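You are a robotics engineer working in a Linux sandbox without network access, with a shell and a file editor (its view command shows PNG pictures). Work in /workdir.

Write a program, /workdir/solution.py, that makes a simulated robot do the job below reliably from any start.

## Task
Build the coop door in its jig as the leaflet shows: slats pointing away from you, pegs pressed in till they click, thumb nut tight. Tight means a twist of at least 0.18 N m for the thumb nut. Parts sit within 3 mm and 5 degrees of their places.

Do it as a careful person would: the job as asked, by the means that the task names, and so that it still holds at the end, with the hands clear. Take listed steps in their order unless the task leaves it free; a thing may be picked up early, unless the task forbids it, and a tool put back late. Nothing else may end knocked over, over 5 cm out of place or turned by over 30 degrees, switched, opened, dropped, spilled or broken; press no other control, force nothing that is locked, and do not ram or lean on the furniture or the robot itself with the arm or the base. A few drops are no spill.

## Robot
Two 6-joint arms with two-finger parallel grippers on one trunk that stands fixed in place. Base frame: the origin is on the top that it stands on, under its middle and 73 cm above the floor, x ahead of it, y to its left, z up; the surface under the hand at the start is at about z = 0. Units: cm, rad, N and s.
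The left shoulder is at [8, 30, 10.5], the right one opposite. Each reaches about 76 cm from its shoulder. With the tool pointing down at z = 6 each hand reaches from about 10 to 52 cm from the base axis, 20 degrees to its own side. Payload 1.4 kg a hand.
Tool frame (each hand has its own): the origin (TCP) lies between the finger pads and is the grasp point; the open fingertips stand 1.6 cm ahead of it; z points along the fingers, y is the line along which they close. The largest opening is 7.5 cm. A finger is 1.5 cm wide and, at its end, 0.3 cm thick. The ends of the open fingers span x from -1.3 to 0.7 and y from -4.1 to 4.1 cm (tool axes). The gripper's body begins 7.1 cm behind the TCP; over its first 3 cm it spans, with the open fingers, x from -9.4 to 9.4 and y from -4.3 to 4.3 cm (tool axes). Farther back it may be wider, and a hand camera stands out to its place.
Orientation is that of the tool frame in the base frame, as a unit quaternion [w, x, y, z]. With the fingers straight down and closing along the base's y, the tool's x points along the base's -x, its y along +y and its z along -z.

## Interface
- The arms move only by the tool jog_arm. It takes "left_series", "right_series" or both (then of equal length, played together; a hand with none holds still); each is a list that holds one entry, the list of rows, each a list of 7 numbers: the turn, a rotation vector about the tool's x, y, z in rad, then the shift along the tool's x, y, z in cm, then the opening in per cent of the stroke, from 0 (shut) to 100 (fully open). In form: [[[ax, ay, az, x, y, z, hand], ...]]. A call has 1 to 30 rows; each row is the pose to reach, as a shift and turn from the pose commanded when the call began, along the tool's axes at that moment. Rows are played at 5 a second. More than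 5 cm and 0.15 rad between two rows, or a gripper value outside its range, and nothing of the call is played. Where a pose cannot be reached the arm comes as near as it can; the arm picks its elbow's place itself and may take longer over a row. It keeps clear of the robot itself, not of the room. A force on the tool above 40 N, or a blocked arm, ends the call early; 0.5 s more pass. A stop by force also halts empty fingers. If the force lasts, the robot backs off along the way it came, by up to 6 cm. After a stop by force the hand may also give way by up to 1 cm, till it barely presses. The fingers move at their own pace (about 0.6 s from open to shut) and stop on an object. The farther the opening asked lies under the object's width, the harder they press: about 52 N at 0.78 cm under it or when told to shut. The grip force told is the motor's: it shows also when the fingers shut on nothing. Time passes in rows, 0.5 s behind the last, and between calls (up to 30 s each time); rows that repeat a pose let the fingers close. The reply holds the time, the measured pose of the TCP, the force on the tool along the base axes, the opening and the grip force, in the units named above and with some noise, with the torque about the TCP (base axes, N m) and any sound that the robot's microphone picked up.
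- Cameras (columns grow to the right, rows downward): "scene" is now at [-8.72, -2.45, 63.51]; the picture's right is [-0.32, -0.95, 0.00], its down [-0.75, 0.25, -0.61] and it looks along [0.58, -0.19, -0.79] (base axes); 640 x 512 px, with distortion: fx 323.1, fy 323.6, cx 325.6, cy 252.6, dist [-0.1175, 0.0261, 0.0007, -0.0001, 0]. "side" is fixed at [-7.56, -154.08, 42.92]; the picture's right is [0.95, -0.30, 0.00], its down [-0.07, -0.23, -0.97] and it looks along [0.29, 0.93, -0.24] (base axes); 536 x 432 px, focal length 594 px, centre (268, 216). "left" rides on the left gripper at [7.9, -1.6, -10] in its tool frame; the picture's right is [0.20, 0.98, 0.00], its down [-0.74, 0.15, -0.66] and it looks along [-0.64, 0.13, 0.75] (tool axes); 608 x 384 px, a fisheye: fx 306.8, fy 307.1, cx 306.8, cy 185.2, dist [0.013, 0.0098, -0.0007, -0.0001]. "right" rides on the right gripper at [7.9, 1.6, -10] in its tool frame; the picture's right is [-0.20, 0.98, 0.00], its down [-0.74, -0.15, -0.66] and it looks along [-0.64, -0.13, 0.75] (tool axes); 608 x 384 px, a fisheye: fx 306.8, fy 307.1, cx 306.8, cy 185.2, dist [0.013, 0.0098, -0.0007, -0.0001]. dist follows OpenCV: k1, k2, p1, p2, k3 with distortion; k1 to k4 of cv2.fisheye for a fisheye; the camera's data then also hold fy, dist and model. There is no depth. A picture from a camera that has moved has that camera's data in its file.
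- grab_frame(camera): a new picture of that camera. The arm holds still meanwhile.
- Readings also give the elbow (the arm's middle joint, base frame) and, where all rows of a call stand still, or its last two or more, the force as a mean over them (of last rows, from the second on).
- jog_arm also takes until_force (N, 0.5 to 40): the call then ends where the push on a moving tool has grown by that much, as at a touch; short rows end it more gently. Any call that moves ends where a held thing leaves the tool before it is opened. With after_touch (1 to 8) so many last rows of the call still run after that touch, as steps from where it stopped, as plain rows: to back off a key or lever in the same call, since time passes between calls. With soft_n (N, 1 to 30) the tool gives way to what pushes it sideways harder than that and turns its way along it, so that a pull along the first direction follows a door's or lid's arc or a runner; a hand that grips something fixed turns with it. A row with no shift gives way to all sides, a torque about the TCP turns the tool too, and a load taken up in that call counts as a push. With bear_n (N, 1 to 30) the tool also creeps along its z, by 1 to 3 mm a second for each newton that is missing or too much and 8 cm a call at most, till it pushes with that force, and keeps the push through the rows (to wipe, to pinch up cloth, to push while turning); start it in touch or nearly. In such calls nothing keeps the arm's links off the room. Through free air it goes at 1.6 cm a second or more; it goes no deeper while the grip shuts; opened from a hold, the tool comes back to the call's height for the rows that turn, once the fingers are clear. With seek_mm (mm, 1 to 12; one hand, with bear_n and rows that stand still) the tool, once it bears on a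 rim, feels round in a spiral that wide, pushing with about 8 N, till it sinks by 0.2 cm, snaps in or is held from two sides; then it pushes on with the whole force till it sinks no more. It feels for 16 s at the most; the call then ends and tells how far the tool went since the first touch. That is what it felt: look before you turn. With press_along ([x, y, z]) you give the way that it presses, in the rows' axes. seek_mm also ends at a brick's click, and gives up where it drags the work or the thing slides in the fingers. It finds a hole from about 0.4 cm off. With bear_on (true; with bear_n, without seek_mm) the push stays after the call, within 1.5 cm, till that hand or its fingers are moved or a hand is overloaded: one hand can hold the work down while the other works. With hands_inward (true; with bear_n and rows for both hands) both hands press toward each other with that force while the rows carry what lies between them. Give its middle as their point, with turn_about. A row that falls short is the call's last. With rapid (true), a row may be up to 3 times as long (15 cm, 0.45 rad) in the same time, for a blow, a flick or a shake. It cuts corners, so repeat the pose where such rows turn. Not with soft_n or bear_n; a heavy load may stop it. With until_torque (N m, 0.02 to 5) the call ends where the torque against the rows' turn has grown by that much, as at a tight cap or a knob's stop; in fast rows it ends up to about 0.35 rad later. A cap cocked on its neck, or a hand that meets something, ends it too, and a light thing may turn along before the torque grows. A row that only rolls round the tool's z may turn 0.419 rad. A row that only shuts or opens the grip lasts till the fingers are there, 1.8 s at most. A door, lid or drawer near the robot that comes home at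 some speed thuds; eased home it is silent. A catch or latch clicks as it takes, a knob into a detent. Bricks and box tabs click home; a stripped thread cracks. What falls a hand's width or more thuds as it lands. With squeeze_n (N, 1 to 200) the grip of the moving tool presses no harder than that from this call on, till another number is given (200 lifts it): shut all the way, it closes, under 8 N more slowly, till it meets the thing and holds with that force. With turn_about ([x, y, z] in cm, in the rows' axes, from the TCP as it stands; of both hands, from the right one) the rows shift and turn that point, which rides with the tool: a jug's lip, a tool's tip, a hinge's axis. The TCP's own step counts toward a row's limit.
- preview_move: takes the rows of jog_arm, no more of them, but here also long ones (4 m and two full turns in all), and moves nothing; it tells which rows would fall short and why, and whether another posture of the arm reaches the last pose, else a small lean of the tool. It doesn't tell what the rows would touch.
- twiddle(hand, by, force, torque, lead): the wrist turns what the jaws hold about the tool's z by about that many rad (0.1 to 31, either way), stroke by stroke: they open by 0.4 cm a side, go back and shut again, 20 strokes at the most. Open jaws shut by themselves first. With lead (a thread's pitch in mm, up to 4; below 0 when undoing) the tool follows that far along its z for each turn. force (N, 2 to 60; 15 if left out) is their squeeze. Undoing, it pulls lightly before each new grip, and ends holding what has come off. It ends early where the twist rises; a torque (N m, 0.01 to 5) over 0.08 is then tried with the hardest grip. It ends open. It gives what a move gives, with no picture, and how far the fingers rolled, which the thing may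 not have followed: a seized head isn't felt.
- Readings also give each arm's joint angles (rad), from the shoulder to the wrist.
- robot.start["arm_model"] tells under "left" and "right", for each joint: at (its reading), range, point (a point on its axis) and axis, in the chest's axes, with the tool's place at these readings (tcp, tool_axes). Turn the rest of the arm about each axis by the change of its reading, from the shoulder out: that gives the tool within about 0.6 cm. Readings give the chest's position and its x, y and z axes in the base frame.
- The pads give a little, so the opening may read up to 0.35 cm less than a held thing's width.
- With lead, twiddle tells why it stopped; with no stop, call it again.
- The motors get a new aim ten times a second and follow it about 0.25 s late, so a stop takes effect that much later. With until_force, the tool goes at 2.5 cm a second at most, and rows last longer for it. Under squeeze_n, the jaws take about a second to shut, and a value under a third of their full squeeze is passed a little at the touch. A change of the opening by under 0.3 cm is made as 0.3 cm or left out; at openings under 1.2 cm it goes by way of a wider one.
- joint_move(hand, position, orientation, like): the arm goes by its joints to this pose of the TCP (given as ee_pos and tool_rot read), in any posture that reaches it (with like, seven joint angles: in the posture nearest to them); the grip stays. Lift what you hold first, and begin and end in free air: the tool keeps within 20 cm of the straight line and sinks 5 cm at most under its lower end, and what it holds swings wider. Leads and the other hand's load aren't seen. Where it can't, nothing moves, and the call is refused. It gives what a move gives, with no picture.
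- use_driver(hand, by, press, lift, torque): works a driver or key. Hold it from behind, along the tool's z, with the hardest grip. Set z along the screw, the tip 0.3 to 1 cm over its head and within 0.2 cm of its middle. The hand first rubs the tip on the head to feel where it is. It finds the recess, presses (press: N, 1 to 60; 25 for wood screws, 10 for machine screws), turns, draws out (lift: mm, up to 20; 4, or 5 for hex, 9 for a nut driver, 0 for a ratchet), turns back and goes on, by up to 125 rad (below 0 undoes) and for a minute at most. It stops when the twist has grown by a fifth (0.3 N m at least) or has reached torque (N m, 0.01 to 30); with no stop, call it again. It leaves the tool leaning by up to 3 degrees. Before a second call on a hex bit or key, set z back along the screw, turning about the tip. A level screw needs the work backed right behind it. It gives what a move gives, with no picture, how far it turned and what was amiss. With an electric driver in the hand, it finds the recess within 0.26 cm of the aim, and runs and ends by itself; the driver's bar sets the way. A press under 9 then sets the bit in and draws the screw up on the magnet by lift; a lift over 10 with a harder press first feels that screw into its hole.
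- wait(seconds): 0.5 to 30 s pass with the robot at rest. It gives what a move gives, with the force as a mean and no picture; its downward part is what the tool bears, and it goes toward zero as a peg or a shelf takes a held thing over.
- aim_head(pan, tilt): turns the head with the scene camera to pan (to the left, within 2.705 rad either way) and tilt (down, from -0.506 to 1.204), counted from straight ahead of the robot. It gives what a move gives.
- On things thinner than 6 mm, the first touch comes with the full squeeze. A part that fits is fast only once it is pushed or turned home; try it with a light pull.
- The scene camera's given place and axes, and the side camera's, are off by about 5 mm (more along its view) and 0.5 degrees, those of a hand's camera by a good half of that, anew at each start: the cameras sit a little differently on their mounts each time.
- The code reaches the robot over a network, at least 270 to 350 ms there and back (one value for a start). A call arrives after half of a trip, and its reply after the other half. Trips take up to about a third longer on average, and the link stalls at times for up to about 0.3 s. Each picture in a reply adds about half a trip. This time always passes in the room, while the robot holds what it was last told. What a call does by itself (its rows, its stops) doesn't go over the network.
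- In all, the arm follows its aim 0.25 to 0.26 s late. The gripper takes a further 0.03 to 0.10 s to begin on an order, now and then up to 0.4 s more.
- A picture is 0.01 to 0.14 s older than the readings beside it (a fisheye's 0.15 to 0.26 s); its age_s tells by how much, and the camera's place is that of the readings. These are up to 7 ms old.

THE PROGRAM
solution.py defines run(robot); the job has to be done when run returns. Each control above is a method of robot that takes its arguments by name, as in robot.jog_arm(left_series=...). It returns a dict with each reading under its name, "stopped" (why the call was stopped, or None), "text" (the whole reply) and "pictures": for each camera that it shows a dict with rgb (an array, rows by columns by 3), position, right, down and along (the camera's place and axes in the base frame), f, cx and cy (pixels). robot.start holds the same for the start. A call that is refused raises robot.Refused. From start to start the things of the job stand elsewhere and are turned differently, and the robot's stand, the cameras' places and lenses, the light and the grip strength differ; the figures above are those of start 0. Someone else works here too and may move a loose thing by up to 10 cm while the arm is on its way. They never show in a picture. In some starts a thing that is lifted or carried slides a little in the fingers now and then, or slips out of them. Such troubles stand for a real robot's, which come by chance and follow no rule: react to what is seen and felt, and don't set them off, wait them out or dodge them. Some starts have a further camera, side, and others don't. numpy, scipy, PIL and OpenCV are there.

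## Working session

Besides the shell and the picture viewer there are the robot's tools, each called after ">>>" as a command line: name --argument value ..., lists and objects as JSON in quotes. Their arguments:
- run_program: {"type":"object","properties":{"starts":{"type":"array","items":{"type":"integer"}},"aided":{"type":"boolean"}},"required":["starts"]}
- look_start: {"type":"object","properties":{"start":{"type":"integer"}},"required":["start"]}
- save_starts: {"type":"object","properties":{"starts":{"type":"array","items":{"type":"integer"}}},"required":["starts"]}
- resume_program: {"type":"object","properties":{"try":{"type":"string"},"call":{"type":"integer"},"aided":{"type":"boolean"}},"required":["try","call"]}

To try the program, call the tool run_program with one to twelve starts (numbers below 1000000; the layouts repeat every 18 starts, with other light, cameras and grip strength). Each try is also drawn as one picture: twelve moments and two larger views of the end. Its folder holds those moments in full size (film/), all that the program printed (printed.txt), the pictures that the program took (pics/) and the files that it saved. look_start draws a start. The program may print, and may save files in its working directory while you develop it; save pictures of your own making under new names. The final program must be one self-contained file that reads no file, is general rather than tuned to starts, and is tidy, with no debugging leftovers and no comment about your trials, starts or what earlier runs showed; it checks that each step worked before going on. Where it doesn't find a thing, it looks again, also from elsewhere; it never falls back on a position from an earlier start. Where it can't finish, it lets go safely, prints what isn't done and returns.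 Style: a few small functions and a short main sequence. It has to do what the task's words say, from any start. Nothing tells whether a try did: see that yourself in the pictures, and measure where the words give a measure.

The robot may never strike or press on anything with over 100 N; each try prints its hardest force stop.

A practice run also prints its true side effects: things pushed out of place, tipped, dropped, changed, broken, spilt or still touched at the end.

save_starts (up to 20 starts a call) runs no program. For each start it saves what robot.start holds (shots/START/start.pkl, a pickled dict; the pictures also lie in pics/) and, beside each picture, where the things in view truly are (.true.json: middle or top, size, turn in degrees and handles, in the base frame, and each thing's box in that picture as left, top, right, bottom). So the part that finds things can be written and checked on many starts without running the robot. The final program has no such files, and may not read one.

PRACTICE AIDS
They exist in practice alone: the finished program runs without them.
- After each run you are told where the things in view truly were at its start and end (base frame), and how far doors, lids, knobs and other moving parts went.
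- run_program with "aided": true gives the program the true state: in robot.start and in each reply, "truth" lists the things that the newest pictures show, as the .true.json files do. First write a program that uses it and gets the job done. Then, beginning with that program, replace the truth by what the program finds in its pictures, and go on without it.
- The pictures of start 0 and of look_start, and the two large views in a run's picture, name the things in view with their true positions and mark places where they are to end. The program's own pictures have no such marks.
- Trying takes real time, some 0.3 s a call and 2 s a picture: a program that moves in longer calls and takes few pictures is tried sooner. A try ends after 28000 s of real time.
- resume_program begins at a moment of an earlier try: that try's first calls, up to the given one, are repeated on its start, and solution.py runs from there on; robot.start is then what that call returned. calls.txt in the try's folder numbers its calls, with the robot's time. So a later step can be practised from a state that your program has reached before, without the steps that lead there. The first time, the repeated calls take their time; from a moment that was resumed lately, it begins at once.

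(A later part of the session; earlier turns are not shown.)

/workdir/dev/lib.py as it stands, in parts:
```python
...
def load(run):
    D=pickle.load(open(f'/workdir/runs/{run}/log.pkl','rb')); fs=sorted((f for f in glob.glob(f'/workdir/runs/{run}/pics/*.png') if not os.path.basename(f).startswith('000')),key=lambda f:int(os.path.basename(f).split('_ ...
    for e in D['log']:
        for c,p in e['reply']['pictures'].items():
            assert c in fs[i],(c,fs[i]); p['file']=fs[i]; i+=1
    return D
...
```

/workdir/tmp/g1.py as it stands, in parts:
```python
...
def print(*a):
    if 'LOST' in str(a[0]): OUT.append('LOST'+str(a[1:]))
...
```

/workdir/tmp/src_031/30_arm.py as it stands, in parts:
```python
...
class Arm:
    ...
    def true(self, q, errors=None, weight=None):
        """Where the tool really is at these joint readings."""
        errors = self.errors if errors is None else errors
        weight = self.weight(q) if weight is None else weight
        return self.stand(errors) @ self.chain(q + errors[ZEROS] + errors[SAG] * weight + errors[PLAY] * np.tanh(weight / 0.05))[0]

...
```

View /workdir/tmp/a.png

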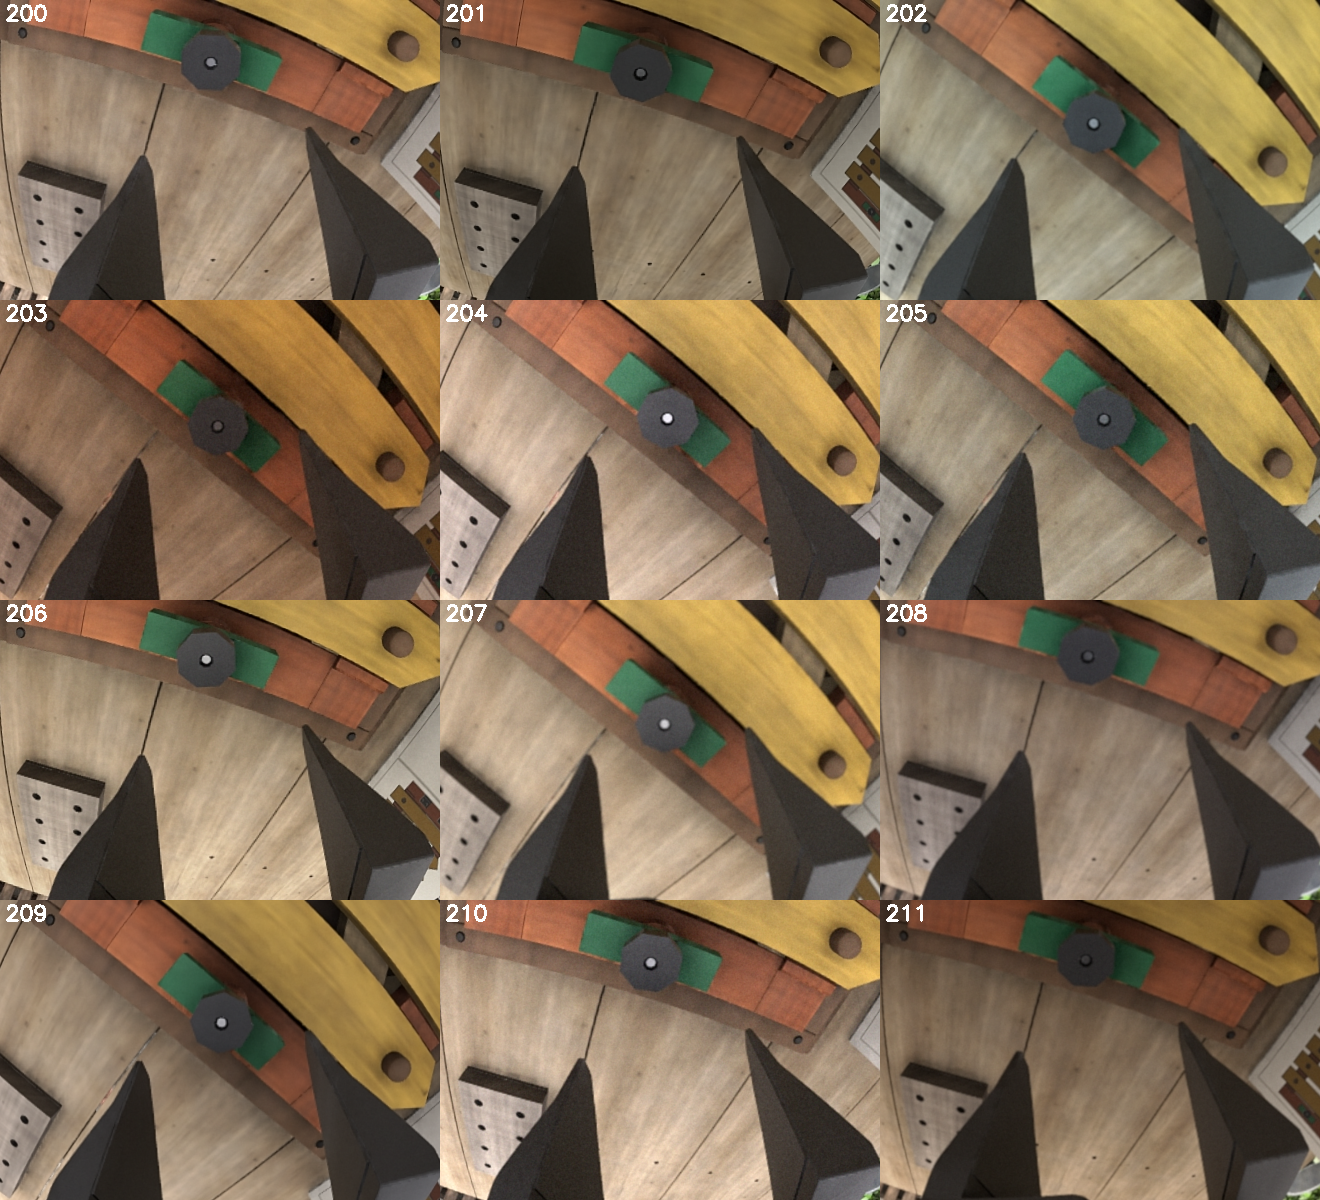

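View /workdir/tmp/b.png

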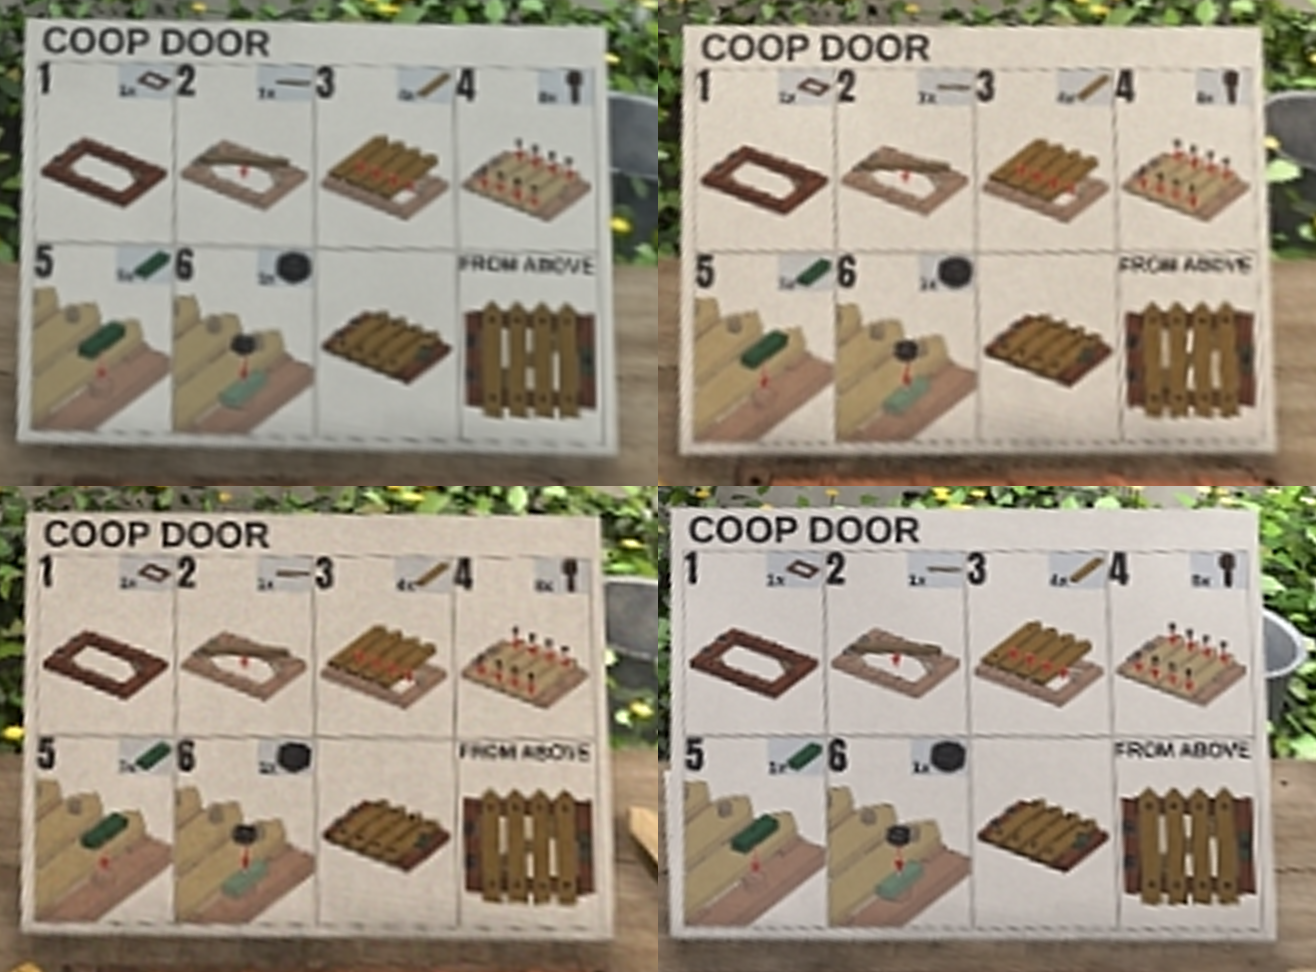

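```bash
cd /workdir && ls -ld --time-style=full-iso runs/03* tmp/solution_031.py | awk '{print $7,$9}'; for r in runs/034_*; do echo -n "$(stat -c %y $r/printed.txt | cut -c12-19) "; done; echo; cat tmp/q11.py; for r in runs/034_*; do echo $r $(grep -c grab_frame $r/calls.txt) $(grep -c aim_head $r/calls.txt) $(awk '{print $4,$5,$6}' $r/calls.txt | sort | uniq -c | tr '\n' ' '); done
```

```text
06:10:01.848117620 runs/030_start36
06:12:08.708122971 runs/030_start37
06:10:55.792119895 runs/030_start40
06:15:11.352130675 runs/030_start41
06:13:06.524125410 runs/030_start42
06:12:47.036124588 runs/030_start45
05:35:51.676031147 runs/030_start46
06:11:41.076121805 runs/030_start48
06:11:40.952121800 runs/030_start49
06:14:09.716128075 runs/030_start51
07:15:02.464282142 runs/034_start200
07:21:19.020298024 runs/034_start201
07:18:36.444291167 runs/034_start202
07:15:56.024284401 runs/034_start203
07:16:56.744286962 runs/034_start204
07:18:00.248289640 runs/034_start205
07:16:03.476284715 runs/034_start206
07:19:42.344293947 runs/034_start207
07:19:55.976294522 runs/034_start208
07:16:34.564286026 runs/034_start209
07:16:34.576286027 runs/034_start210
07:17:30.032288366 runs/034_start211
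06:36:46.343079730 tmp/solution_031.py
06:37:23 06:37:41 06:37:40 06:37:24 06:37:24 06:37:39 06:37:41 06:37:23 06:37:11 06:37:11 06:37:11 06:37:11 
import glob,pickle,numpy as np
for f in sorted(glob.glob('runs/02*/log.pkl')+glob.glob('runs/018*/log.pkl')+glob.glob('runs/0[3-9]*/log.pkl')):
    L=pickle.load(open(f,'rb'))['log']
    for i,e in enumerate(L):
        r=e['reply']
        if 'left the tool' in str(r.get('stopped')):
            s='right' if 'right_series' in e['args'] else 'left'
            j=max(k for k in range(i) if s+'_series' in L[k]['args'] and L[k]['args'][s+'_series'][0][-1][6]>0)+1
            T0=L[j]['reply'].get('truth') or []; p=np.array(L[j]['reply'][s+'_ee_pos']); n=min(T0,key=lambda t:np.linalg.norm(t['centre']-p),default=dict(name='?'))['name']
            print(f.split('/')[1],i+1,n,'gripped at',p.round(),'t+%.1f'%(r['t']-L[j]['reply']['t']),'calls+%d'%(i-j),'lost at',np.round(r[s+'_ee_pos']),r.get('heard'))
runs/034_start200 88 1 1 aim_head 88 grab_frame 575 jog_arm
runs/034_start201 98 1 1 aim_head 98 grab_frame 704 jog_arm
runs/034_start202 93 1 1 aim_head 93 grab_frame 627 jog_arm
runs/034_start203 91 1 1 aim_head 91 grab_frame 605 jog_arm
runs/034_start204 92 1 1 aim_head 92 grab_frame 602 jog_arm
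runs/034_start205 90 1 1 aim_head 90 grab_frame 605 jog_arm
runs/034_start206 92 1 1 aim_head 92 grab_frame 593 jog_arm
runs/034_start207 92 1 1 aim_head 92 grab_frame 655 jog_arm
runs/034_start208 118 2 2 aim_head 118 grab_frame 649 jog_arm
runs/034_start209 91 1 1 aim_head 91 grab_frame 612 jog_arm
runs/034_start210 89 1 1 aim_head 89 grab_frame 595 jog_arm
runs/034_start211 89 1 1 aim_head 89 grab_frame 610 jog_arm
```

```bash
cd /workdir && export OMP_NUM_THREADS=1 && ls runs/034_start200/pics | head -8; python3 - <<'E'
import glob,json
for f in sorted(glob.glob('/workdir/shots/0/pics/*scene.true.json'))[:1]:
    T=json.load(open(f)); print(json.dumps(T)[:1800])
E
```

```text
000_left.json
000_left.png
000_right.json
000_right.png
000_scene.json
000_scene.png
000_side.json
000_side.png
{"time_s": 0.0, "things": [{"name": "pointed brace", "centre": [37.0, -43.5, 0.8], "size": [28.1, 3.2, 1.6], "yaw": 0.0, "tilt": 0, "foot_top_z": [0.0, 1.7], "box": [393, 189, 447, 270]}, {"name": "pointed slat", "centre": [37.5, 4.8, 0.6], "size": [4.8, 28.2, 1.2], "yaw": -86.0, "tilt": 0, "foot_top_z": [0.0, 1.2], "box": [213, 230, 259, 331]}, {"name": "pointed slat", "centre": [34.4, 14.0, 0.6], "size": [4.8, 28.2, 1.2], "yaw": -94.0, "tilt": 0, "foot_top_z": [0.0, 1.2], "box": [182, 246, 208, 358]}, {"name": "pointed slat", "centre": [29.9, 23.9, 0.6], "size": [4.8, 28.2, 1.2], "yaw": -86.0, "tilt": 0, "foot_top_z": [0.0, 1.2], "box": [136, 273, 172, 393]}, {"name": "pointed slat", "centre": [42.9, 32.5, 0.6], "size": [4.8, 28.2, 1.2], "yaw": -86.0, "tilt": 0, "foot_top_z": [0.0, 1.2], "box": [102, 243, 129, 344]}, {"name": "turn button", "centre": [47.3, -49.6, 0.6], "size": [2.0, 6.8, 1.2], "yaw": -75.0, "tilt": 0, "foot_top_z": [0.0, 1.2], "box": [408, 187, 431, 205]}, {"name":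 "wooden peg", "centre": [39.4, -61.5, 0.7], "size": [1.6, 1.6, 3.8], "yaw": 19.0, "tilt": 79, "foot_top_z": [-0.5, 1.8], "box": [463, 202, 476, 211]}, {"name": "wooden peg", "centre": [39.3, -52.5, 0.7], "size": [1.6, 1.6, 3.8], "yaw": -15.0, "tilt": 79, "foot_top_z": [-0.5, 1.8], "box": [439, 208, 447, 218]}, {"name": "wooden peg", "centre": [16.3, -46.4, 0.7], "size": [1.6, 1.6, 3.8], "yaw": 130.0, "tilt": 79, "foot_top_z": [-0.5, 1.8]}, {"name": "wooden peg", "centre": [42.8, -72.2, 0.7], "size": [1.6, 1.6, 3.8], "yaw": 4.0, "tilt": 79, "foot_top_z": [-0.5, 1.8], "box": [487, 187, 498, 196]}, {"name": "wooden peg", "centre": [30.2, -69.8, 0.7], "size": [1.6, 1.6, 3.8], "yaw": -55.0, "tilt": 79, "foot_top_z": [-0.5, 1.8]}, {"name": "wooden peg", "centre": [28.1, -38.7, 0.7], "size": [1.6
```

>>> run_program --starts '[46,139,136,129,143,104,141,142,144,145,114,138]'

```text
start 46: the program ran to its end; ended at 2606 s after 716 calls; force stops 0; side effects: none; picture: runs/035_start46/film.png
truly, at the start (base frame, cm): pointed brace middle [38.2, -44.2, 0.8], turned 1.0 degrees; pointed slat middle [35.7, 4.7, 0.6], turned -93.0 degrees; pointed slat middle [36.4, 13.4, 0.6], turned -89.0 degrees; pointed slat middle [33.4, 22.1, 0.6], turned -91.0 degrees; pointed slat middle [47.1, 33.4, 0.6], turned 81.0 degrees; turn button middle [13.5, -41.6, 0.6], turned 147.0 degrees; wooden peg middle [39.3, -38.5, 0.7], turned 159.0 degrees; wooden peg middle [44.3, -51.7, 0.7], turned 75.0 degrees; wooden peg middle [47.3, -39.3, 0.7], turned 126.0 degrees; wooden peg middle [31.1, -68.8, 0.7], turned -147.0 degrees; wooden peg middle [19.7, -57.5, 0.7], turned 102.0 degrees; wooden peg middle [36.1, -51.7, 0.7], turned -13.0 degrees; wooden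 peg middle [37.2, -63.7, 0.7], turned -44.0 degrees; wooden peg middle [14.2, -56.9, 0.7], turned 64.0 degrees; thumb nut middle [25.0, -75.2, 0.8], turned 83.0 degrees; peg block middle [28.0, -57.5, 1.1], turned -90.0 degrees
truly, at the end (base frame, cm): pointed brace middle [37.1, -19.1, 2.5], turned -58.0 degrees; pointed slat middle [37.2, -28.4, 4.0], turned -90.0 degrees; pointed slat middle [37.2, -22.2, 4.0], turned -90.0 degrees; pointed slat middle [37.1, -16.0, 4.0], turned -90.0 degrees; pointed slat middle [37.1, -9.8, 4.0], turned -90.0 degrees; turn button middle [37.0, -33.1, 5.4], turned -90.0 degrees; wooden peg middle [27.5, -9.8, 4.0], turned -115.0 degrees; wooden peg middle [46.5, -16.0, 4.0], turned 136.0 degrees; wooden peg middle [46.5, -22.2, 4.0], turned -125.0 degrees; wooden peg middle [27.5, -28.4, 4.0], turned -105.0 degrees; wooden peg middle [46.5, -9.8, 4.0], turned 104.0 degrees; wooden peg middle [46.5, -28.4, 4.0], turned -102.0 degrees; wooden peg middle [27.5, -16.0, 4.0], turned 173.0 degrees; wooden peg middle [27.5, -22.2, 4.0], turned 155.0 degrees; thumb nut middle [37.0, -33.1, 6.8], turned -149.0 degrees; peg block middle [28.0, -57.5, 1.1], turned -90.0 degrees

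start 139: the program ran to its end; ended at 2574 s after 730 calls; force stops 0; side effects: none; picture: runs/035_start139/film.png
truly, at the start (base frame, cm): pointed brace middle [46.3, -44.0, 0.8], turned -2.0 degrees; pointed slat middle [36.8, 4.1, 0.6], turned -92.0 degrees; pointed slat middle [44.6, 14.2, 0.6], turned -86.0 degrees; pointed slat middle [26.5, 22.1, 0.6], turned -93.0 degrees; pointed slat middle [35.0, 32.7, 0.6], turned -77.0 degrees; turn button middle [61.5, -51.0, 0.6], turned -95.0 degrees; wooden peg middle [26.0, -74.9, 0.7], turned 25.0 degrees; wooden peg middle [46.2, -70.3, 0.7], turned 121.0 degrees; wooden peg middle [41.7, -50.5, 0.7], turned -24.0 degrees; wooden peg middle [54.2, -53.3, 0.7], turned -61.0 degrees; wooden peg middle [10.1, -50.5, 0.7], turned -8.0 degrees; wooden peg middle [12.2, -40.6, 0.7], turned 1.0 degrees; wooden peg middle [37.6, -57.9, 0.7], turned 142.0 degrees; wooden peg middle [24.7, -43.5, 0.7], turned -121.0 degrees; thumb nut middle [43.2, -55.4, 0.8], turned 32.0 degrees; peg block middle [28.0, -57.5, 1.1], turned -90.0 degrees
truly, at the end (base frame, cm): pointed brace middle [37.1, -19.0, 2.5], turned -58.0 degrees; pointed slat middle [37.1, -28.4, 4.0], turned -90.0 degrees; pointed slat middle [37.2, -22.1, 4.0], turned -90.0 degrees; pointed slat middle [37.2, -15.9, 4.0], turned -90.0 degrees; pointed slat middle [37.2, -9.8, 4.0], turned -90.0 degrees; turn button middle [37.0, -33.1, 5.4], turned -90.0 degrees; wooden peg middle [27.5, -9.8, 4.0], turned 124.0 degrees; wooden peg middle [27.5, -16.0, 4.0], turned 115.0 degrees; wooden peg middle [46.5, -28.4, 4.0], turned -101.0 degrees; wooden peg middle [46.5, -22.2, 4.0], turned -94.0 degrees; wooden peg middle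 [46.5, -16.0, 4.0], turned -87.0 degrees; wooden peg middle [27.5, -28.4, 4.0], turned -119.0 degrees; wooden peg middle [27.5, -22.2, 4.0], turned 125.0 degrees; wooden peg middle [46.5, -9.8, 4.0], turned 143.0 degrees; thumb nut middle [37.0, -33.1, 6.8], turned -73.0 degrees; peg block middle [28.0, -57.5, 1.1], turned -90.0 degrees

start 136: the program ran to its end; ended at 2858 s after 805 calls; force stops 0; side effects: none; picture: runs/035_start136/film.png
truly, at the start (base frame, cm): pointed brace middle [38.2, -44.2, 0.8], turned 1.0 degrees; pointed slat middle [35.7, 4.7, 0.6], turned -93.0 degrees; pointed slat middle [36.4, 13.4, 0.6], turned -89.0 degrees; pointed slat middle [33.4, 22.1, 0.6], turned -91.0 degrees; pointed slat middle [47.1, 33.4, 0.6], turned 81.0 degrees; turn button middle [13.5, -41.6, 0.6], turned 147.0 degrees; wooden peg middle [39.3, -38.5, 0.7], turned 159.0 degrees; wooden peg middle [44.3, -51.7, 0.7], turned 75.0 degrees; wooden peg middle [47.3, -39.3, 0.7], turned 126.0 degrees; wooden peg middle [31.1, -68.8, 0.7], turned -147.0 degrees; wooden peg middle [19.7, -57.5, 0.7], turned 102.0 degrees; wooden peg middle [36.1, -51.7, 0.7], turned -13.0 degrees; wooden peg middle [37.2, -63.7, 0.7], turned -44.0 degrees; wooden peg middle [14.2, -56.9, 0.7], turned 64.0 degrees; thumb nut middle [25.0, -75.2, 0.8], turned 83.0 degrees; peg block middle [28.0, -57.5, 1.1], turned -90.0 degrees
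truly, at the end (base frame, cm): pointed brace middle [37.1, -19.2, 2.5], turned -58.0 degrees; pointed slat middle [37.2, -28.4, 4.0], turned -90.0 degrees; pointed slat middle [37.2, -22.2, 4.0], turned -90.0 degrees; pointed slat middle [37.1, -16.0, 4.0], turned -90.0 degrees; pointed slat middle [37.2, -9.7, 4.0], turned -90.0 degrees; turn button middle [37.1, -33.1, 5.4], turned -90.0 degrees; wooden peg middle [27.6, -9.8, 4.0], turned -115.0 degrees; wooden peg middle [46.6, -16.0, 4.0], turned -135.0 degrees; wooden peg middle [46.5, -22.2, 4.0], turned 174.0 degrees; wooden peg middle [27.6, -16.0, 4.0], turned 143.0 degrees; wooden peg middle [46.6, -9.8, 4.0], turned 17.0 degrees; wooden peg middle [46.5, -28.4, 4.0], turned -87.0 degrees; wooden peg middle [27.5, -22.2, 4.0], turned 124.0 degrees; wooden peg middle [27.5, -28.4, 4.0], turned -73.0 degrees; thumb nut middle [37.0, -33.1, 6.8], turned -148.0 degrees; peg block middle [28.0, -57.5, 1.1], turned -90.0 degrees

start 129: the program ran to its end; ended at 2760 s after 765 calls; force stops 0; side effects: none; picture: runs/035_start129/film.png
truly, at the start (base frame, cm): pointed brace middle [29.2, -42.4, 0.8], turned 4.0 degrees; pointed slat middle [34.1, 5.3, 0.6], turned -90.0 degrees; pointed slat middle [37.7, 14.2, 0.6], turned -88.0 degrees; pointed slat middle [24.3, 22.2, 0.6], turned -88.0 degrees; pointed slat middle [45.1, 33.8, 0.6], turned -77.0 degrees; turn button middle [39.3, -51.5, 0.6], turned 121.0 degrees; wooden peg middle [41.0, -63.7, 0.7], turned 147.0 degrees; wooden peg middle [8.2, -44.9, 0.7], turned -120.0 degrees; wooden peg middle [9.5, -55.1, 0.7], turned 94.0 degrees; wooden peg middle [56.1, -47.1, 0.7], turned -162.0 degrees; wooden peg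 middle [19.5, -29.4, 0.7], turned 83.0 degrees; wooden peg middle [18.6, -35.1, 0.7], turned -116.0 degrees; wooden peg middle [48.0, -64.2, 0.7], turned -129.0 degrees; wooden peg middle [26.3, -71.6, 0.7], turned 161.0 degrees; thumb nut middle [46.5, -58.8, 0.8], turned 107.0 degrees; peg block middle [28.0, -57.5, 1.1], turned -90.0 degrees
truly, at the end (base frame, cm): pointed brace middle [37.0, -19.0, 2.5], turned -58.0 degrees; pointed slat middle [37.1, -28.4, 4.0], turned -90.0 degrees; pointed slat middle [37.1, -22.2, 4.0], turned -90.0 degrees; pointed slat middle [37.1, -15.9, 4.0], turned -90.0 degrees; pointed slat middle [37.1, -9.8, 4.0], turned -90.0 degrees; turn button middle [36.9, -33.0, 5.4], turned 90.0 degrees; wooden peg middle [46.5, -16.0, 4.0], turned 104.0 degrees; wooden peg middle [46.5, -22.2, 4.0], turned -70.0 degrees; wooden peg middle [46.5, -9.8, 4.0], turned -177.0 degrees; wooden peg middle [46.5, -28.4, 4.0], turned -70.0 degrees; wooden peg middle [27.5, -9.7, 4.0], turned -145.0 degrees; wooden peg middle [27.5, -15.9, 4.0], turned 114.0 degrees; wooden peg middle [27.5, -28.3, 4.0], turned -75.0 degrees; wooden peg middle [27.5, -22.1, 4.0], turned 110.0 degrees; thumb nut middle [37.0, -33.1, 6.8], turned -1.0 degrees; peg block middle [28.0, -57.5, 1.1], turned -90.0 degrees

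start 143: the program ran to its end; ended at 2629 s after 741 calls; force stops 0; side effects: none; picture: runs/035_start143/film.png
truly, at the start (base frame, cm): pointed brace middle [54.7, -51.4, 0.8], turned -48.0 degrees; pointed slat middle [34.2, 5.0, 0.6], turned -87.0 degrees; pointed slat middle [23.9, 13.0, 0.6], turned 89.0 degrees; pointed slat middle [56.9, 17.6, 0.6], turned 94.0 degrees; pointed slat middle [37.7, 31.4, 0.6], turned -115.0 degrees; turn button middle [54.9, -69.7, 0.6], turned 136.0 degrees; wooden peg middle [16.5, -23.7, 0.7], turned -95.0 degrees; wooden peg middle [39.3, -52.6, 0.7], turned 164.0 degrees; wooden peg middle [15.8, -58.1, 0.7], turned 114.0 degrees; wooden peg middle [24.2, -44.0, 0.7], turned 6.0 degrees; wooden peg middle [40.3, -64.0, 0.7], turned -103.0 degrees; wooden peg middle [39.1, -71.7, 0.7], turned -135.0 degrees; wooden peg middle [12.2, -71.7, 0.7], turned -116.0 degrees; wooden peg middle [17.9, -69.4, 0.7], turned -12.0 degrees; thumb nut middle [15.3, -40.4, 0.8], turned 44.0 degrees; peg block middle [28.0, -57.5, 1.1], turned -90.0 degrees
truly, at the end (base frame, cm): pointed brace middle [37.0, -19.1, 2.5], turned -58.0 degrees; pointed slat middle [37.1, -28.4, 4.0], turned -90.0 degrees; pointed slat middle [37.1, -22.2, 4.0], turned -90.0 degrees; pointed slat middle [37.1, -16.0, 4.0], turned -90.0 degrees; pointed slat middle [37.1, -9.8, 4.0], turned -90.0 degrees; turn button middle [36.9, -33.1, 5.4], turned 90.0 degrees; wooden peg middle [27.5, -28.4, 4.0], turned -116.0 degrees; wooden peg middle [27.5, -22.2, 4.0], turned -174.0 degrees; wooden peg middle [27.5, -16.0, 4.0], turned 115.0 degrees; wooden peg middle [46.5, -28.4, 4.0], turned -104.0 degrees; wooden peg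 middle [46.5, -22.2, 4.0], turned 113.0 degrees; wooden peg middle [27.5, -9.8, 4.0], turned 125.0 degrees; wooden peg middle [46.5, -9.8, 4.0], turned -96.0 degrees; wooden peg middle [46.5, -16.0, 4.0], turned -91.0 degrees; thumb nut middle [37.0, -33.1, 6.8], turned 128.0 degrees; peg block middle [28.0, -57.5, 1.1], turned -90.0 degrees

start 104: the program ran to its end; ended at 2573 s after 723 calls; force stops 0; side effects: none; picture: runs/035_start104/film.png
truly, at the start (base frame, cm): pointed brace middle [41.0, -42.8, 0.8], turned 0.0 degrees; pointed slat middle [37.7, 5.3, 0.6], turned -94.0 degrees; pointed slat middle [34.9, 13.7, 0.6], turned -89.0 degrees; pointed slat middle [27.4, 22.7, 0.6], turned -80.0 degrees; pointed slat middle [38.0, 34.0, 0.6], turned -90.0 degrees; turn button middle [22.5, -44.5, 0.6], turned -166.0 degrees; wooden peg middle [53.3, -66.7, 0.7], turned -30.0 degrees; wooden peg middle [47.5, -71.4, 0.7], turned 63.0 degrees; wooden peg middle [43.7, -48.1, 0.7], turned 98.0 degrees; wooden peg middle [27.4, -63.8, 0.7], turned -92.0 degrees; wooden peg middle [39.2, -59.0, 0.6], turned -95.0 degrees; wooden peg middle [15.8, -52.4, 0.7], turned 130.0 degrees; wooden peg middle [55.0, -50.9, 0.7], turned -30.0 degrees; wooden peg middle [29.5, -49.0, 0.7], turned -39.0 degrees; thumb nut middle [51.5, -58.3, 0.8], turned 149.0 degrees; peg block middle [32.6, -61.9, 1.1], turned -95.0 degrees
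truly, at the end (base frame, cm): pointed brace middle [37.1, -19.1, 2.5], turned -58.0 degrees; pointed slat middle [37.2, -28.4, 4.0], turned -90.0 degrees; pointed slat middle [37.2, -22.1, 4.0], turned -90.0 degrees; pointed slat middle [37.2, -15.9, 4.0], turned -90.0 degrees; pointed slat middle [37.2, -9.7, 4.0], turned -90.0 degrees; turn button middle [37.1, -33.0, 5.4], turned -90.0 degrees; wooden peg middle [46.6, -22.2, 4.0], turned -117.0 degrees; wooden peg middle [27.6, -16.0, 4.0], turned 25.0 degrees; wooden peg middle [46.6, -16.0, 4.0], turned 105.0 degrees; wooden peg middle [27.6, -9.8, 4.0], turned 35.0 degrees; wooden peg middle [27.6, -22.2, 4.0], turned 155.0 degrees; wooden peg middle [27.6, -28.4, 4.0], turned -135.0 degrees; wooden peg middle [46.6, -28.4, 4.0], turned -114.0 degrees; wooden peg middle [46.6, -9.8, 4.0], turned 27.0 degrees; thumb nut middle [37.1, -33.1, 6.8], turned -66.0 degrees; peg block middle [32.6, -61.9, 1.1], turned -95.0 degrees

start 141: the program ran to its end; ended at 2661 s after 739 calls; force stops 0; side effects: none; picture: runs/035_start141/film.png
truly, at the start (base frame, cm): pointed brace middle [23.4, -44.6, 0.8], turned 176.0 degrees; pointed slat middle [23.6, 6.9, 0.6], turned 89.0 degrees; pointed slat middle [39.7, 13.7, 0.6], turned -90.0 degrees; pointed slat middle [42.6, 25.3, 0.6], turned -73.0 degrees; pointed slat middle [31.8, 36.9, 0.6], turned 88.0 degrees; turn button middle [42.4, -52.2, 0.6], turned 134.0 degrees; wooden peg middle [20.7, -72.4, 0.7], turned -61.0 degrees; wooden peg middle [18.0, -63.2, 0.7], turned -137.0 degrees; wooden peg middle [38.0, -39.0, 0.7], turned 15.0 degrees; wooden peg middle [18.2, -51.1, 0.7], turned 160.0 degrees; wooden peg middle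 [43.4, -45.7, 0.7], turned -139.0 degrees; wooden peg middle [41.8, -72.1, 0.7], turned 131.0 degrees; wooden peg middle [44.3, -66.0, 0.7], turned -15.0 degrees; wooden peg middle [37.7, -61.4, 0.7], turned 158.0 degrees; thumb nut middle [56.4, -52.5, 0.8], turned -8.0 degrees; peg block middle [28.0, -57.5, 1.1], turned -90.0 degrees
truly, at the end (base frame, cm): pointed brace middle [37.1, -19.1, 2.5], turned 122.0 degrees; pointed slat middle [37.1, -28.4, 4.0], turned -90.0 degrees; pointed slat middle [37.1, -22.2, 4.0], turned -90.0 degrees; pointed slat middle [37.1, -15.9, 4.0], turned -90.0 degrees; pointed slat middle [37.1, -9.8, 4.0], turned -90.0 degrees; turn button middle [37.0, -33.0, 5.4], turned 90.0 degrees; wooden peg middle [46.5, -28.4, 4.0], turned -115.0 degrees; wooden peg middle [27.5, -22.2, 4.0], turned 95.0 degrees; wooden peg middle [27.5, -9.8, 4.0], turned 126.0 degrees; wooden peg middle [46.5, -16.0, 4.0], turned 137.0 degrees; wooden peg middle [46.5, -22.2, 4.0], turned 152.0 degrees; wooden peg middle [27.5, -16.0, 4.0], turned 146.0 degrees; wooden peg middle [27.5, -28.4, 4.0], turned -108.0 degrees; wooden peg middle [46.5, -9.8, 4.0], turned 175.0 degrees; thumb nut middle [37.0, -33.1, 6.8], turned -57.0 degrees; peg block middle [28.0, -57.5, 1.1], turned -90.0 degrees

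start 142: the program ran to its end; ended at 2411 s after 670 calls; force stops 0; side effects: none; picture: runs/035_start142/film.png
truly, at the start (base frame, cm): pointed brace middle [44.6, -43.1, 0.8], turned -1.0 degrees; pointed slat middle [33.5, 5.8, 0.6], turned -93.0 degrees; pointed slat middle [39.2, 12.9, 0.6], turned -90.0 degrees; pointed slat middle [32.6, 21.7, 0.6], turned 96.0 degrees; pointed slat middle [36.2, 33.7, 0.6], turned 80.0 degrees; turn button middle [40.4, -53.3, 0.6], turned -37.0 degrees; wooden peg middle [19.5, -64.2, 0.7], turned -11.0 degrees; wooden peg middle [30.4, -69.2, 0.7], turned 174.0 degrees; wooden peg middle [56.4, -57.7, 0.7], turned -38.0 degrees; wooden peg middle [25.7, -42.3, 0.7], turned 167.0 degrees; wooden peg middle [26.7, -38.7, 0.6], turned -115.0 degrees; wooden peg middle [14.3, -23.8, 0.7], turned -5.0 degrees; wooden peg middle [47.8, -71.2, 0.7], turned -115.0 degrees; wooden peg middle [49.0, -50.1, 0.7], turned -107.0 degrees; thumb nut middle [39.0, -62.2, 0.8], turned -154.0 degrees; peg block middle [28.0, -57.5, 1.1], turned -90.0 degrees
truly, at the end (base frame, cm): pointed brace middle [37.1, -19.0, 2.5], turned -58.0 degrees; pointed slat middle [37.2, -28.4, 4.0], turned -90.0 degrees; pointed slat middle [37.1, -22.2, 4.0], turned -90.0 degrees; pointed slat middle [37.1, -16.0, 4.0], turned -90.0 degrees; pointed slat middle [37.1, -9.8, 4.0], turned -90.0 degrees; turn button middle [37.0, -33.0, 5.4], turned -90.0 degrees; wooden peg middle [46.6, -16.0, 4.0], turned -87.0 degrees; wooden peg middle [27.5, -28.4, 4.0], turned -146.0 degrees; wooden peg middle [46.5, -22.2, 4.0], turned 122.0 degrees; wooden peg middle [46.6, -9.8, 4.0], turned -113.0 degrees; wooden peg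 middle [27.6, -9.8, 4.0], turned -115.0 degrees; wooden peg middle [27.6, -16.0, 4.0], turned 87.0 degrees; wooden peg middle [27.5, -22.2, 4.0], turned 155.0 degrees; wooden peg middle [46.5, -28.4, 4.0], turned -102.0 degrees; thumb nut middle [37.0, -33.1, 6.8], turned 124.0 degrees; peg block middle [28.0, -57.5, 1.1], turned -90.0 degrees

start 144: the program ran to its end; ended at 2482 s after 691 calls; force stops 0; side effects: none; picture: runs/035_start144/film.png
truly, at the start (base frame, cm): pointed brace middle [37.0, -43.5, 0.8], turned 0.0 degrees; pointed slat middle [37.5, 4.8, 0.6], turned -86.0 degrees; pointed slat middle [34.4, 14.0, 0.6], turned -94.0 degrees; pointed slat middle [29.9, 23.9, 0.6], turned -86.0 degrees; pointed slat middle [42.9, 32.5, 0.6], turned -86.0 degrees; turn button middle [47.3, -49.6, 0.6], turned -75.0 degrees; wooden peg middle [39.4, -61.5, 0.7], turned 19.0 degrees; wooden peg middle [39.3, -52.5, 0.7], turned -15.0 degrees; wooden peg middle [16.3, -46.4, 0.7], turned 130.0 degrees; wooden peg middle [42.8, -72.2, 0.7], turned 4.0 degrees; wooden peg middle [30.2, -69.8, 0.7], turned -55.0 degrees; wooden peg middle [28.1, -38.7, 0.7], turned -8.0 degrees; wooden peg middle [22.0, -70.3, 0.7], turned 36.0 degrees; wooden peg middle [7.8, -49.1, 0.7], turned -22.0 degrees; thumb nut middle [46.9, -63.0, 0.8], turned 51.0 degrees; peg block middle [28.0, -57.5, 1.1], turned -90.0 degrees
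truly, at the end (base frame, cm): pointed brace middle [37.0, -19.1, 2.5], turned -58.0 degrees; pointed slat middle [37.1, -28.4, 4.0], turned -90.0 degrees; pointed slat middle [37.1, -22.2, 4.0], turned -90.0 degrees; pointed slat middle [37.1, -16.0, 4.0], turned -90.0 degrees; pointed slat middle [37.1, -9.8, 4.0], turned -90.0 degrees; turn button middle [37.0, -33.1, 5.4], turned -90.0 degrees; wooden peg middle [27.5, -22.2, 4.0], turned 123.0 degrees; wooden peg middle [46.5, -28.4, 4.0], turned -113.0 degrees; wooden peg middle [27.5, -28.4, 4.0], turned 167.0 degrees; wooden peg middle [46.5, -16.0, 4.0], turned 155.0 degrees; wooden peg middle [46.5, -9.8, 4.0], turned 124.0 degrees; wooden peg middle [27.5, -9.8, 4.0], turned 124.0 degrees; wooden peg middle [27.5, -16.0, 4.0], turned 84.0 degrees; wooden peg middle [46.5, -22.2, 4.0], turned 112.0 degrees; thumb nut middle [37.0, -33.1, 6.8], turned -144.0 degrees; peg block middle [28.0, -57.5, 1.1], turned -90.0 degrees

start 145: the program ran to its end; ended at 2404 s after 661 calls; force stops 0; side effects: none; picture: runs/035_start145/film.png
truly, at the start (base frame, cm): pointed brace middle [27.9, -41.5, 0.8], turned -179.0 degrees; pointed slat middle [43.9, 5.3, 0.6], turned -88.0 degrees; pointed slat middle [26.3, 13.2, 0.6], turned -87.0 degrees; pointed slat middle [42.5, 22.1, 0.6], turned -87.0 degrees; pointed slat middle [36.2, 34.2, 0.6], turned 86.0 degrees; turn button middle [18.7, -54.9, 0.6], turned 176.0 degrees; wooden peg middle [51.8, -61.3, 0.7], turned -30.0 degrees; wooden peg middle [56.3, -46.1, 0.7], turned 159.0 degrees; wooden peg middle [60.0, -61.2, 0.7], turned 172.0 degrees; wooden peg middle [37.0, -49.4, 0.7], turned 34.0 degrees; wooden peg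 middle [52.9, -51.6, 0.7], turned -119.0 degrees; wooden peg middle [41.0, -63.5, 0.7], turned -111.0 degrees; wooden peg middle [34.9, -69.1, 0.7], turned -170.0 degrees; wooden peg middle [39.3, -72.9, 0.7], turned 14.0 degrees; thumb nut middle [7.4, -54.7, 0.8], turned 67.0 degrees; peg block middle [28.0, -57.5, 1.1], turned -90.0 degrees
truly, at the end (base frame, cm): pointed brace middle [37.1, -19.1, 2.5], turned 122.0 degrees; pointed slat middle [37.1, -28.4, 4.0], turned -90.0 degrees; pointed slat middle [37.1, -22.2, 4.0], turned -90.0 degrees; pointed slat middle [37.2, -15.9, 4.0], turned -90.0 degrees; pointed slat middle [37.2, -9.8, 4.0], turned -90.0 degrees; turn button middle [37.1, -33.1, 5.4], turned -90.0 degrees; wooden peg middle [46.6, -22.2, 4.0], turned -112.0 degrees; wooden peg middle [27.6, -28.4, 4.0], turned -136.0 degrees; wooden peg middle [27.6, -16.0, 4.0], turned 145.0 degrees; wooden peg middle [46.6, -9.8, 4.0], turned -136.0 degrees; wooden peg middle [27.6, -22.2, 4.0], turned 156.0 degrees; wooden peg middle [46.6, -28.4, 4.0], turned -106.0 degrees; wooden peg middle [27.6, -9.8, 4.0], turned 125.0 degrees; wooden peg middle [46.6, -16.0, 4.0], turned 104.0 degrees; thumb nut middle [37.1, -33.1, 6.8], turned -136.0 degrees; peg block middle [28.0, -57.5, 1.1], turned -90.0 degrees

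start 114: the program ran to its end; ended at 3666 s after 1020 calls; force stops 0; side effects: none; picture: runs/035_start114/film.png
truly, at the start (base frame, cm): pointed brace middle [53.4, -47.9, 0.8], turned 8.0 degrees; pointed slat middle [38.2, 2.9, 0.6], turned -95.0 degrees; pointed slat middle [30.4, 12.3, 0.6], turned 93.0 degrees; pointed slat middle [44.5, 20.2, 0.6], turned -88.0 degrees; pointed slat middle [31.8, 31.3, 0.6], turned -102.0 degrees; turn button middle [15.0, -39.5, 0.6], turned -84.0 degrees; wooden peg middle [34.0, -44.9, 0.7], turned -51.0 degrees; wooden peg middle [52.1, -54.4, 0.7], turned 91.0 degrees; wooden peg middle [37.5, -63.1, 0.7], turned 106.0 degrees; wooden peg middle [43.3, -38.5, 0.7], turned 173.0 degrees; wooden peg middle [40.4, -71.4, 0.7], turned 162.0 degrees; wooden peg middle [34.4, -75.3, 0.7], turned -143.0 degrees; wooden peg middle [53.6, -65.0, 0.7], turned -22.0 degrees; wooden peg middle [9.9, -44.4, 0.7], turned 75.0 degrees; thumb nut middle [42.2, -56.8, 0.8], turned 121.0 degrees; peg block middle [28.0, -57.5, 1.1], turned -90.0 degrees
truly, at the end (base frame, cm): pointed brace middle [37.1, -19.1, 2.5], turned -58.0 degrees; pointed slat middle [29.1, 3.6, 0.6], turned -92.0 degrees; pointed slat middle [14.5, -57.8, 0.6], turned 165.0 degrees; pointed slat middle [28.2, 8.5, 0.6], turned -92.0 degrees; pointed slat middle [24.3, 5.7, 1.8], turned -64.0 degrees; turn button middle [15.0, -39.5, 0.6], turned -84.0 degrees; wooden peg middle [34.0, -44.9, 0.7], turned -51.0 degrees; wooden peg middle [52.1, -54.4, 0.7], turned 91.0 degrees; wooden peg middle [37.5, -63.1, 0.7], turned 106.0 degrees; wooden peg middle [43.3, -38.5, 0.7], turned 173.0 degrees; wooden peg middle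 [40.4, -71.4, 0.7], turned 162.0 degrees; wooden peg middle [34.4, -75.3, 0.7], turned -143.0 degrees; wooden peg middle [53.6, -65.0, 0.7], turned -22.0 degrees; wooden peg middle [9.9, -44.4, 0.7], turned 75.0 degrees; thumb nut middle [42.2, -56.8, 0.8], turned 121.0 degrees; peg block middle [28.0, -57.5, 1.1], turned -90.0 degrees
Not done: slat 1, slat 2, slat 3, slat 4, peg 1, peg 2, peg 3, peg 4, peg 5, peg 6, peg 7, peg 8, turn button, thumb nut (it keeps going wrong).

start 138: the program ran to its end; ended at 2491 s after 689 calls; force stops 0; side effects: none; picture: runs/035_start138/film.png
truly, at the start (base frame, cm): pointed brace middle [35.1, -44.6, 0.8], turned 178.0 degrees; pointed slat middle [36.6, 5.5, 0.6], turned -90.0 degrees; pointed slat middle [39.2, 13.0, 0.6], turned -94.0 degrees; pointed slat middle [38.7, 21.7, 0.6], turned -91.0 degrees; pointed slat middle [27.2, 30.4, 0.6], turned -82.0 degrees; turn button middle [44.4, -68.1, 0.6], turned -149.0 degrees; wooden peg middle [37.4, -39.0, 0.7], turned -1.0 degrees; wooden peg middle [34.2, -67.1, 0.7], turned -119.0 degrees; wooden peg middle [12.5, -47.1, 0.7], turned 35.0 degrees; wooden peg middle [14.8, -62.8, 0.7], turned 68.0 degrees; wooden peg middle [3.8, -43.6, 0.7], turned 150.0 degrees; wooden peg middle [37.7, -54.2, 0.7], turned -101.0 degrees; wooden peg middle [14.4, -68.5, 0.7], turned -21.0 degrees; wooden peg middle [55.1, -55.8, 0.7], turned 118.0 degrees; thumb nut middle [52.5, -66.7, 0.8], turned 130.0 degrees; peg block middle [28.0, -57.5, 1.1], turned -90.0 degrees
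truly, at the end (base frame, cm): pointed brace middle [37.0, -19.1, 2.5], turned 122.0 degrees; pointed slat middle [37.1, -28.3, 4.0], turned -90.0 degrees; pointed slat middle [37.1, -22.2, 4.0], turned -90.0 degrees; pointed slat middle [37.1, -16.0, 4.0], turned -90.0 degrees; pointed slat middle [37.1, -9.7, 4.0], turned -90.0 degrees; turn button middle [37.0, -33.1, 5.4], turned -90.0 degrees; wooden peg middle [27.5, -9.8, 4.0], turned 112.0 degrees; wooden peg middle [46.5, -22.2, 4.0], turned -124.0 degrees; wooden peg middle [46.5, -9.8, 4.0], turned -105.0 degrees; wooden peg middle [27.5, -22.2, 4.0], turned 156.0 degrees; wooden peg middle [27.5, -16.0, 4.0], turned -33.0 degrees; wooden peg middle [46.5, -28.4, 4.0], turned -116.0 degrees; wooden peg middle [46.5, -16.0, 4.0], turned -77.0 degrees; wooden peg middle [27.5, -28.4, 4.0], turned -85.0 degrees; thumb nut middle [37.0, -33.1, 6.8], turned 41.0 degrees; peg block middle [28.0, -57.5, 1.1], turned -90.0 degrees
```

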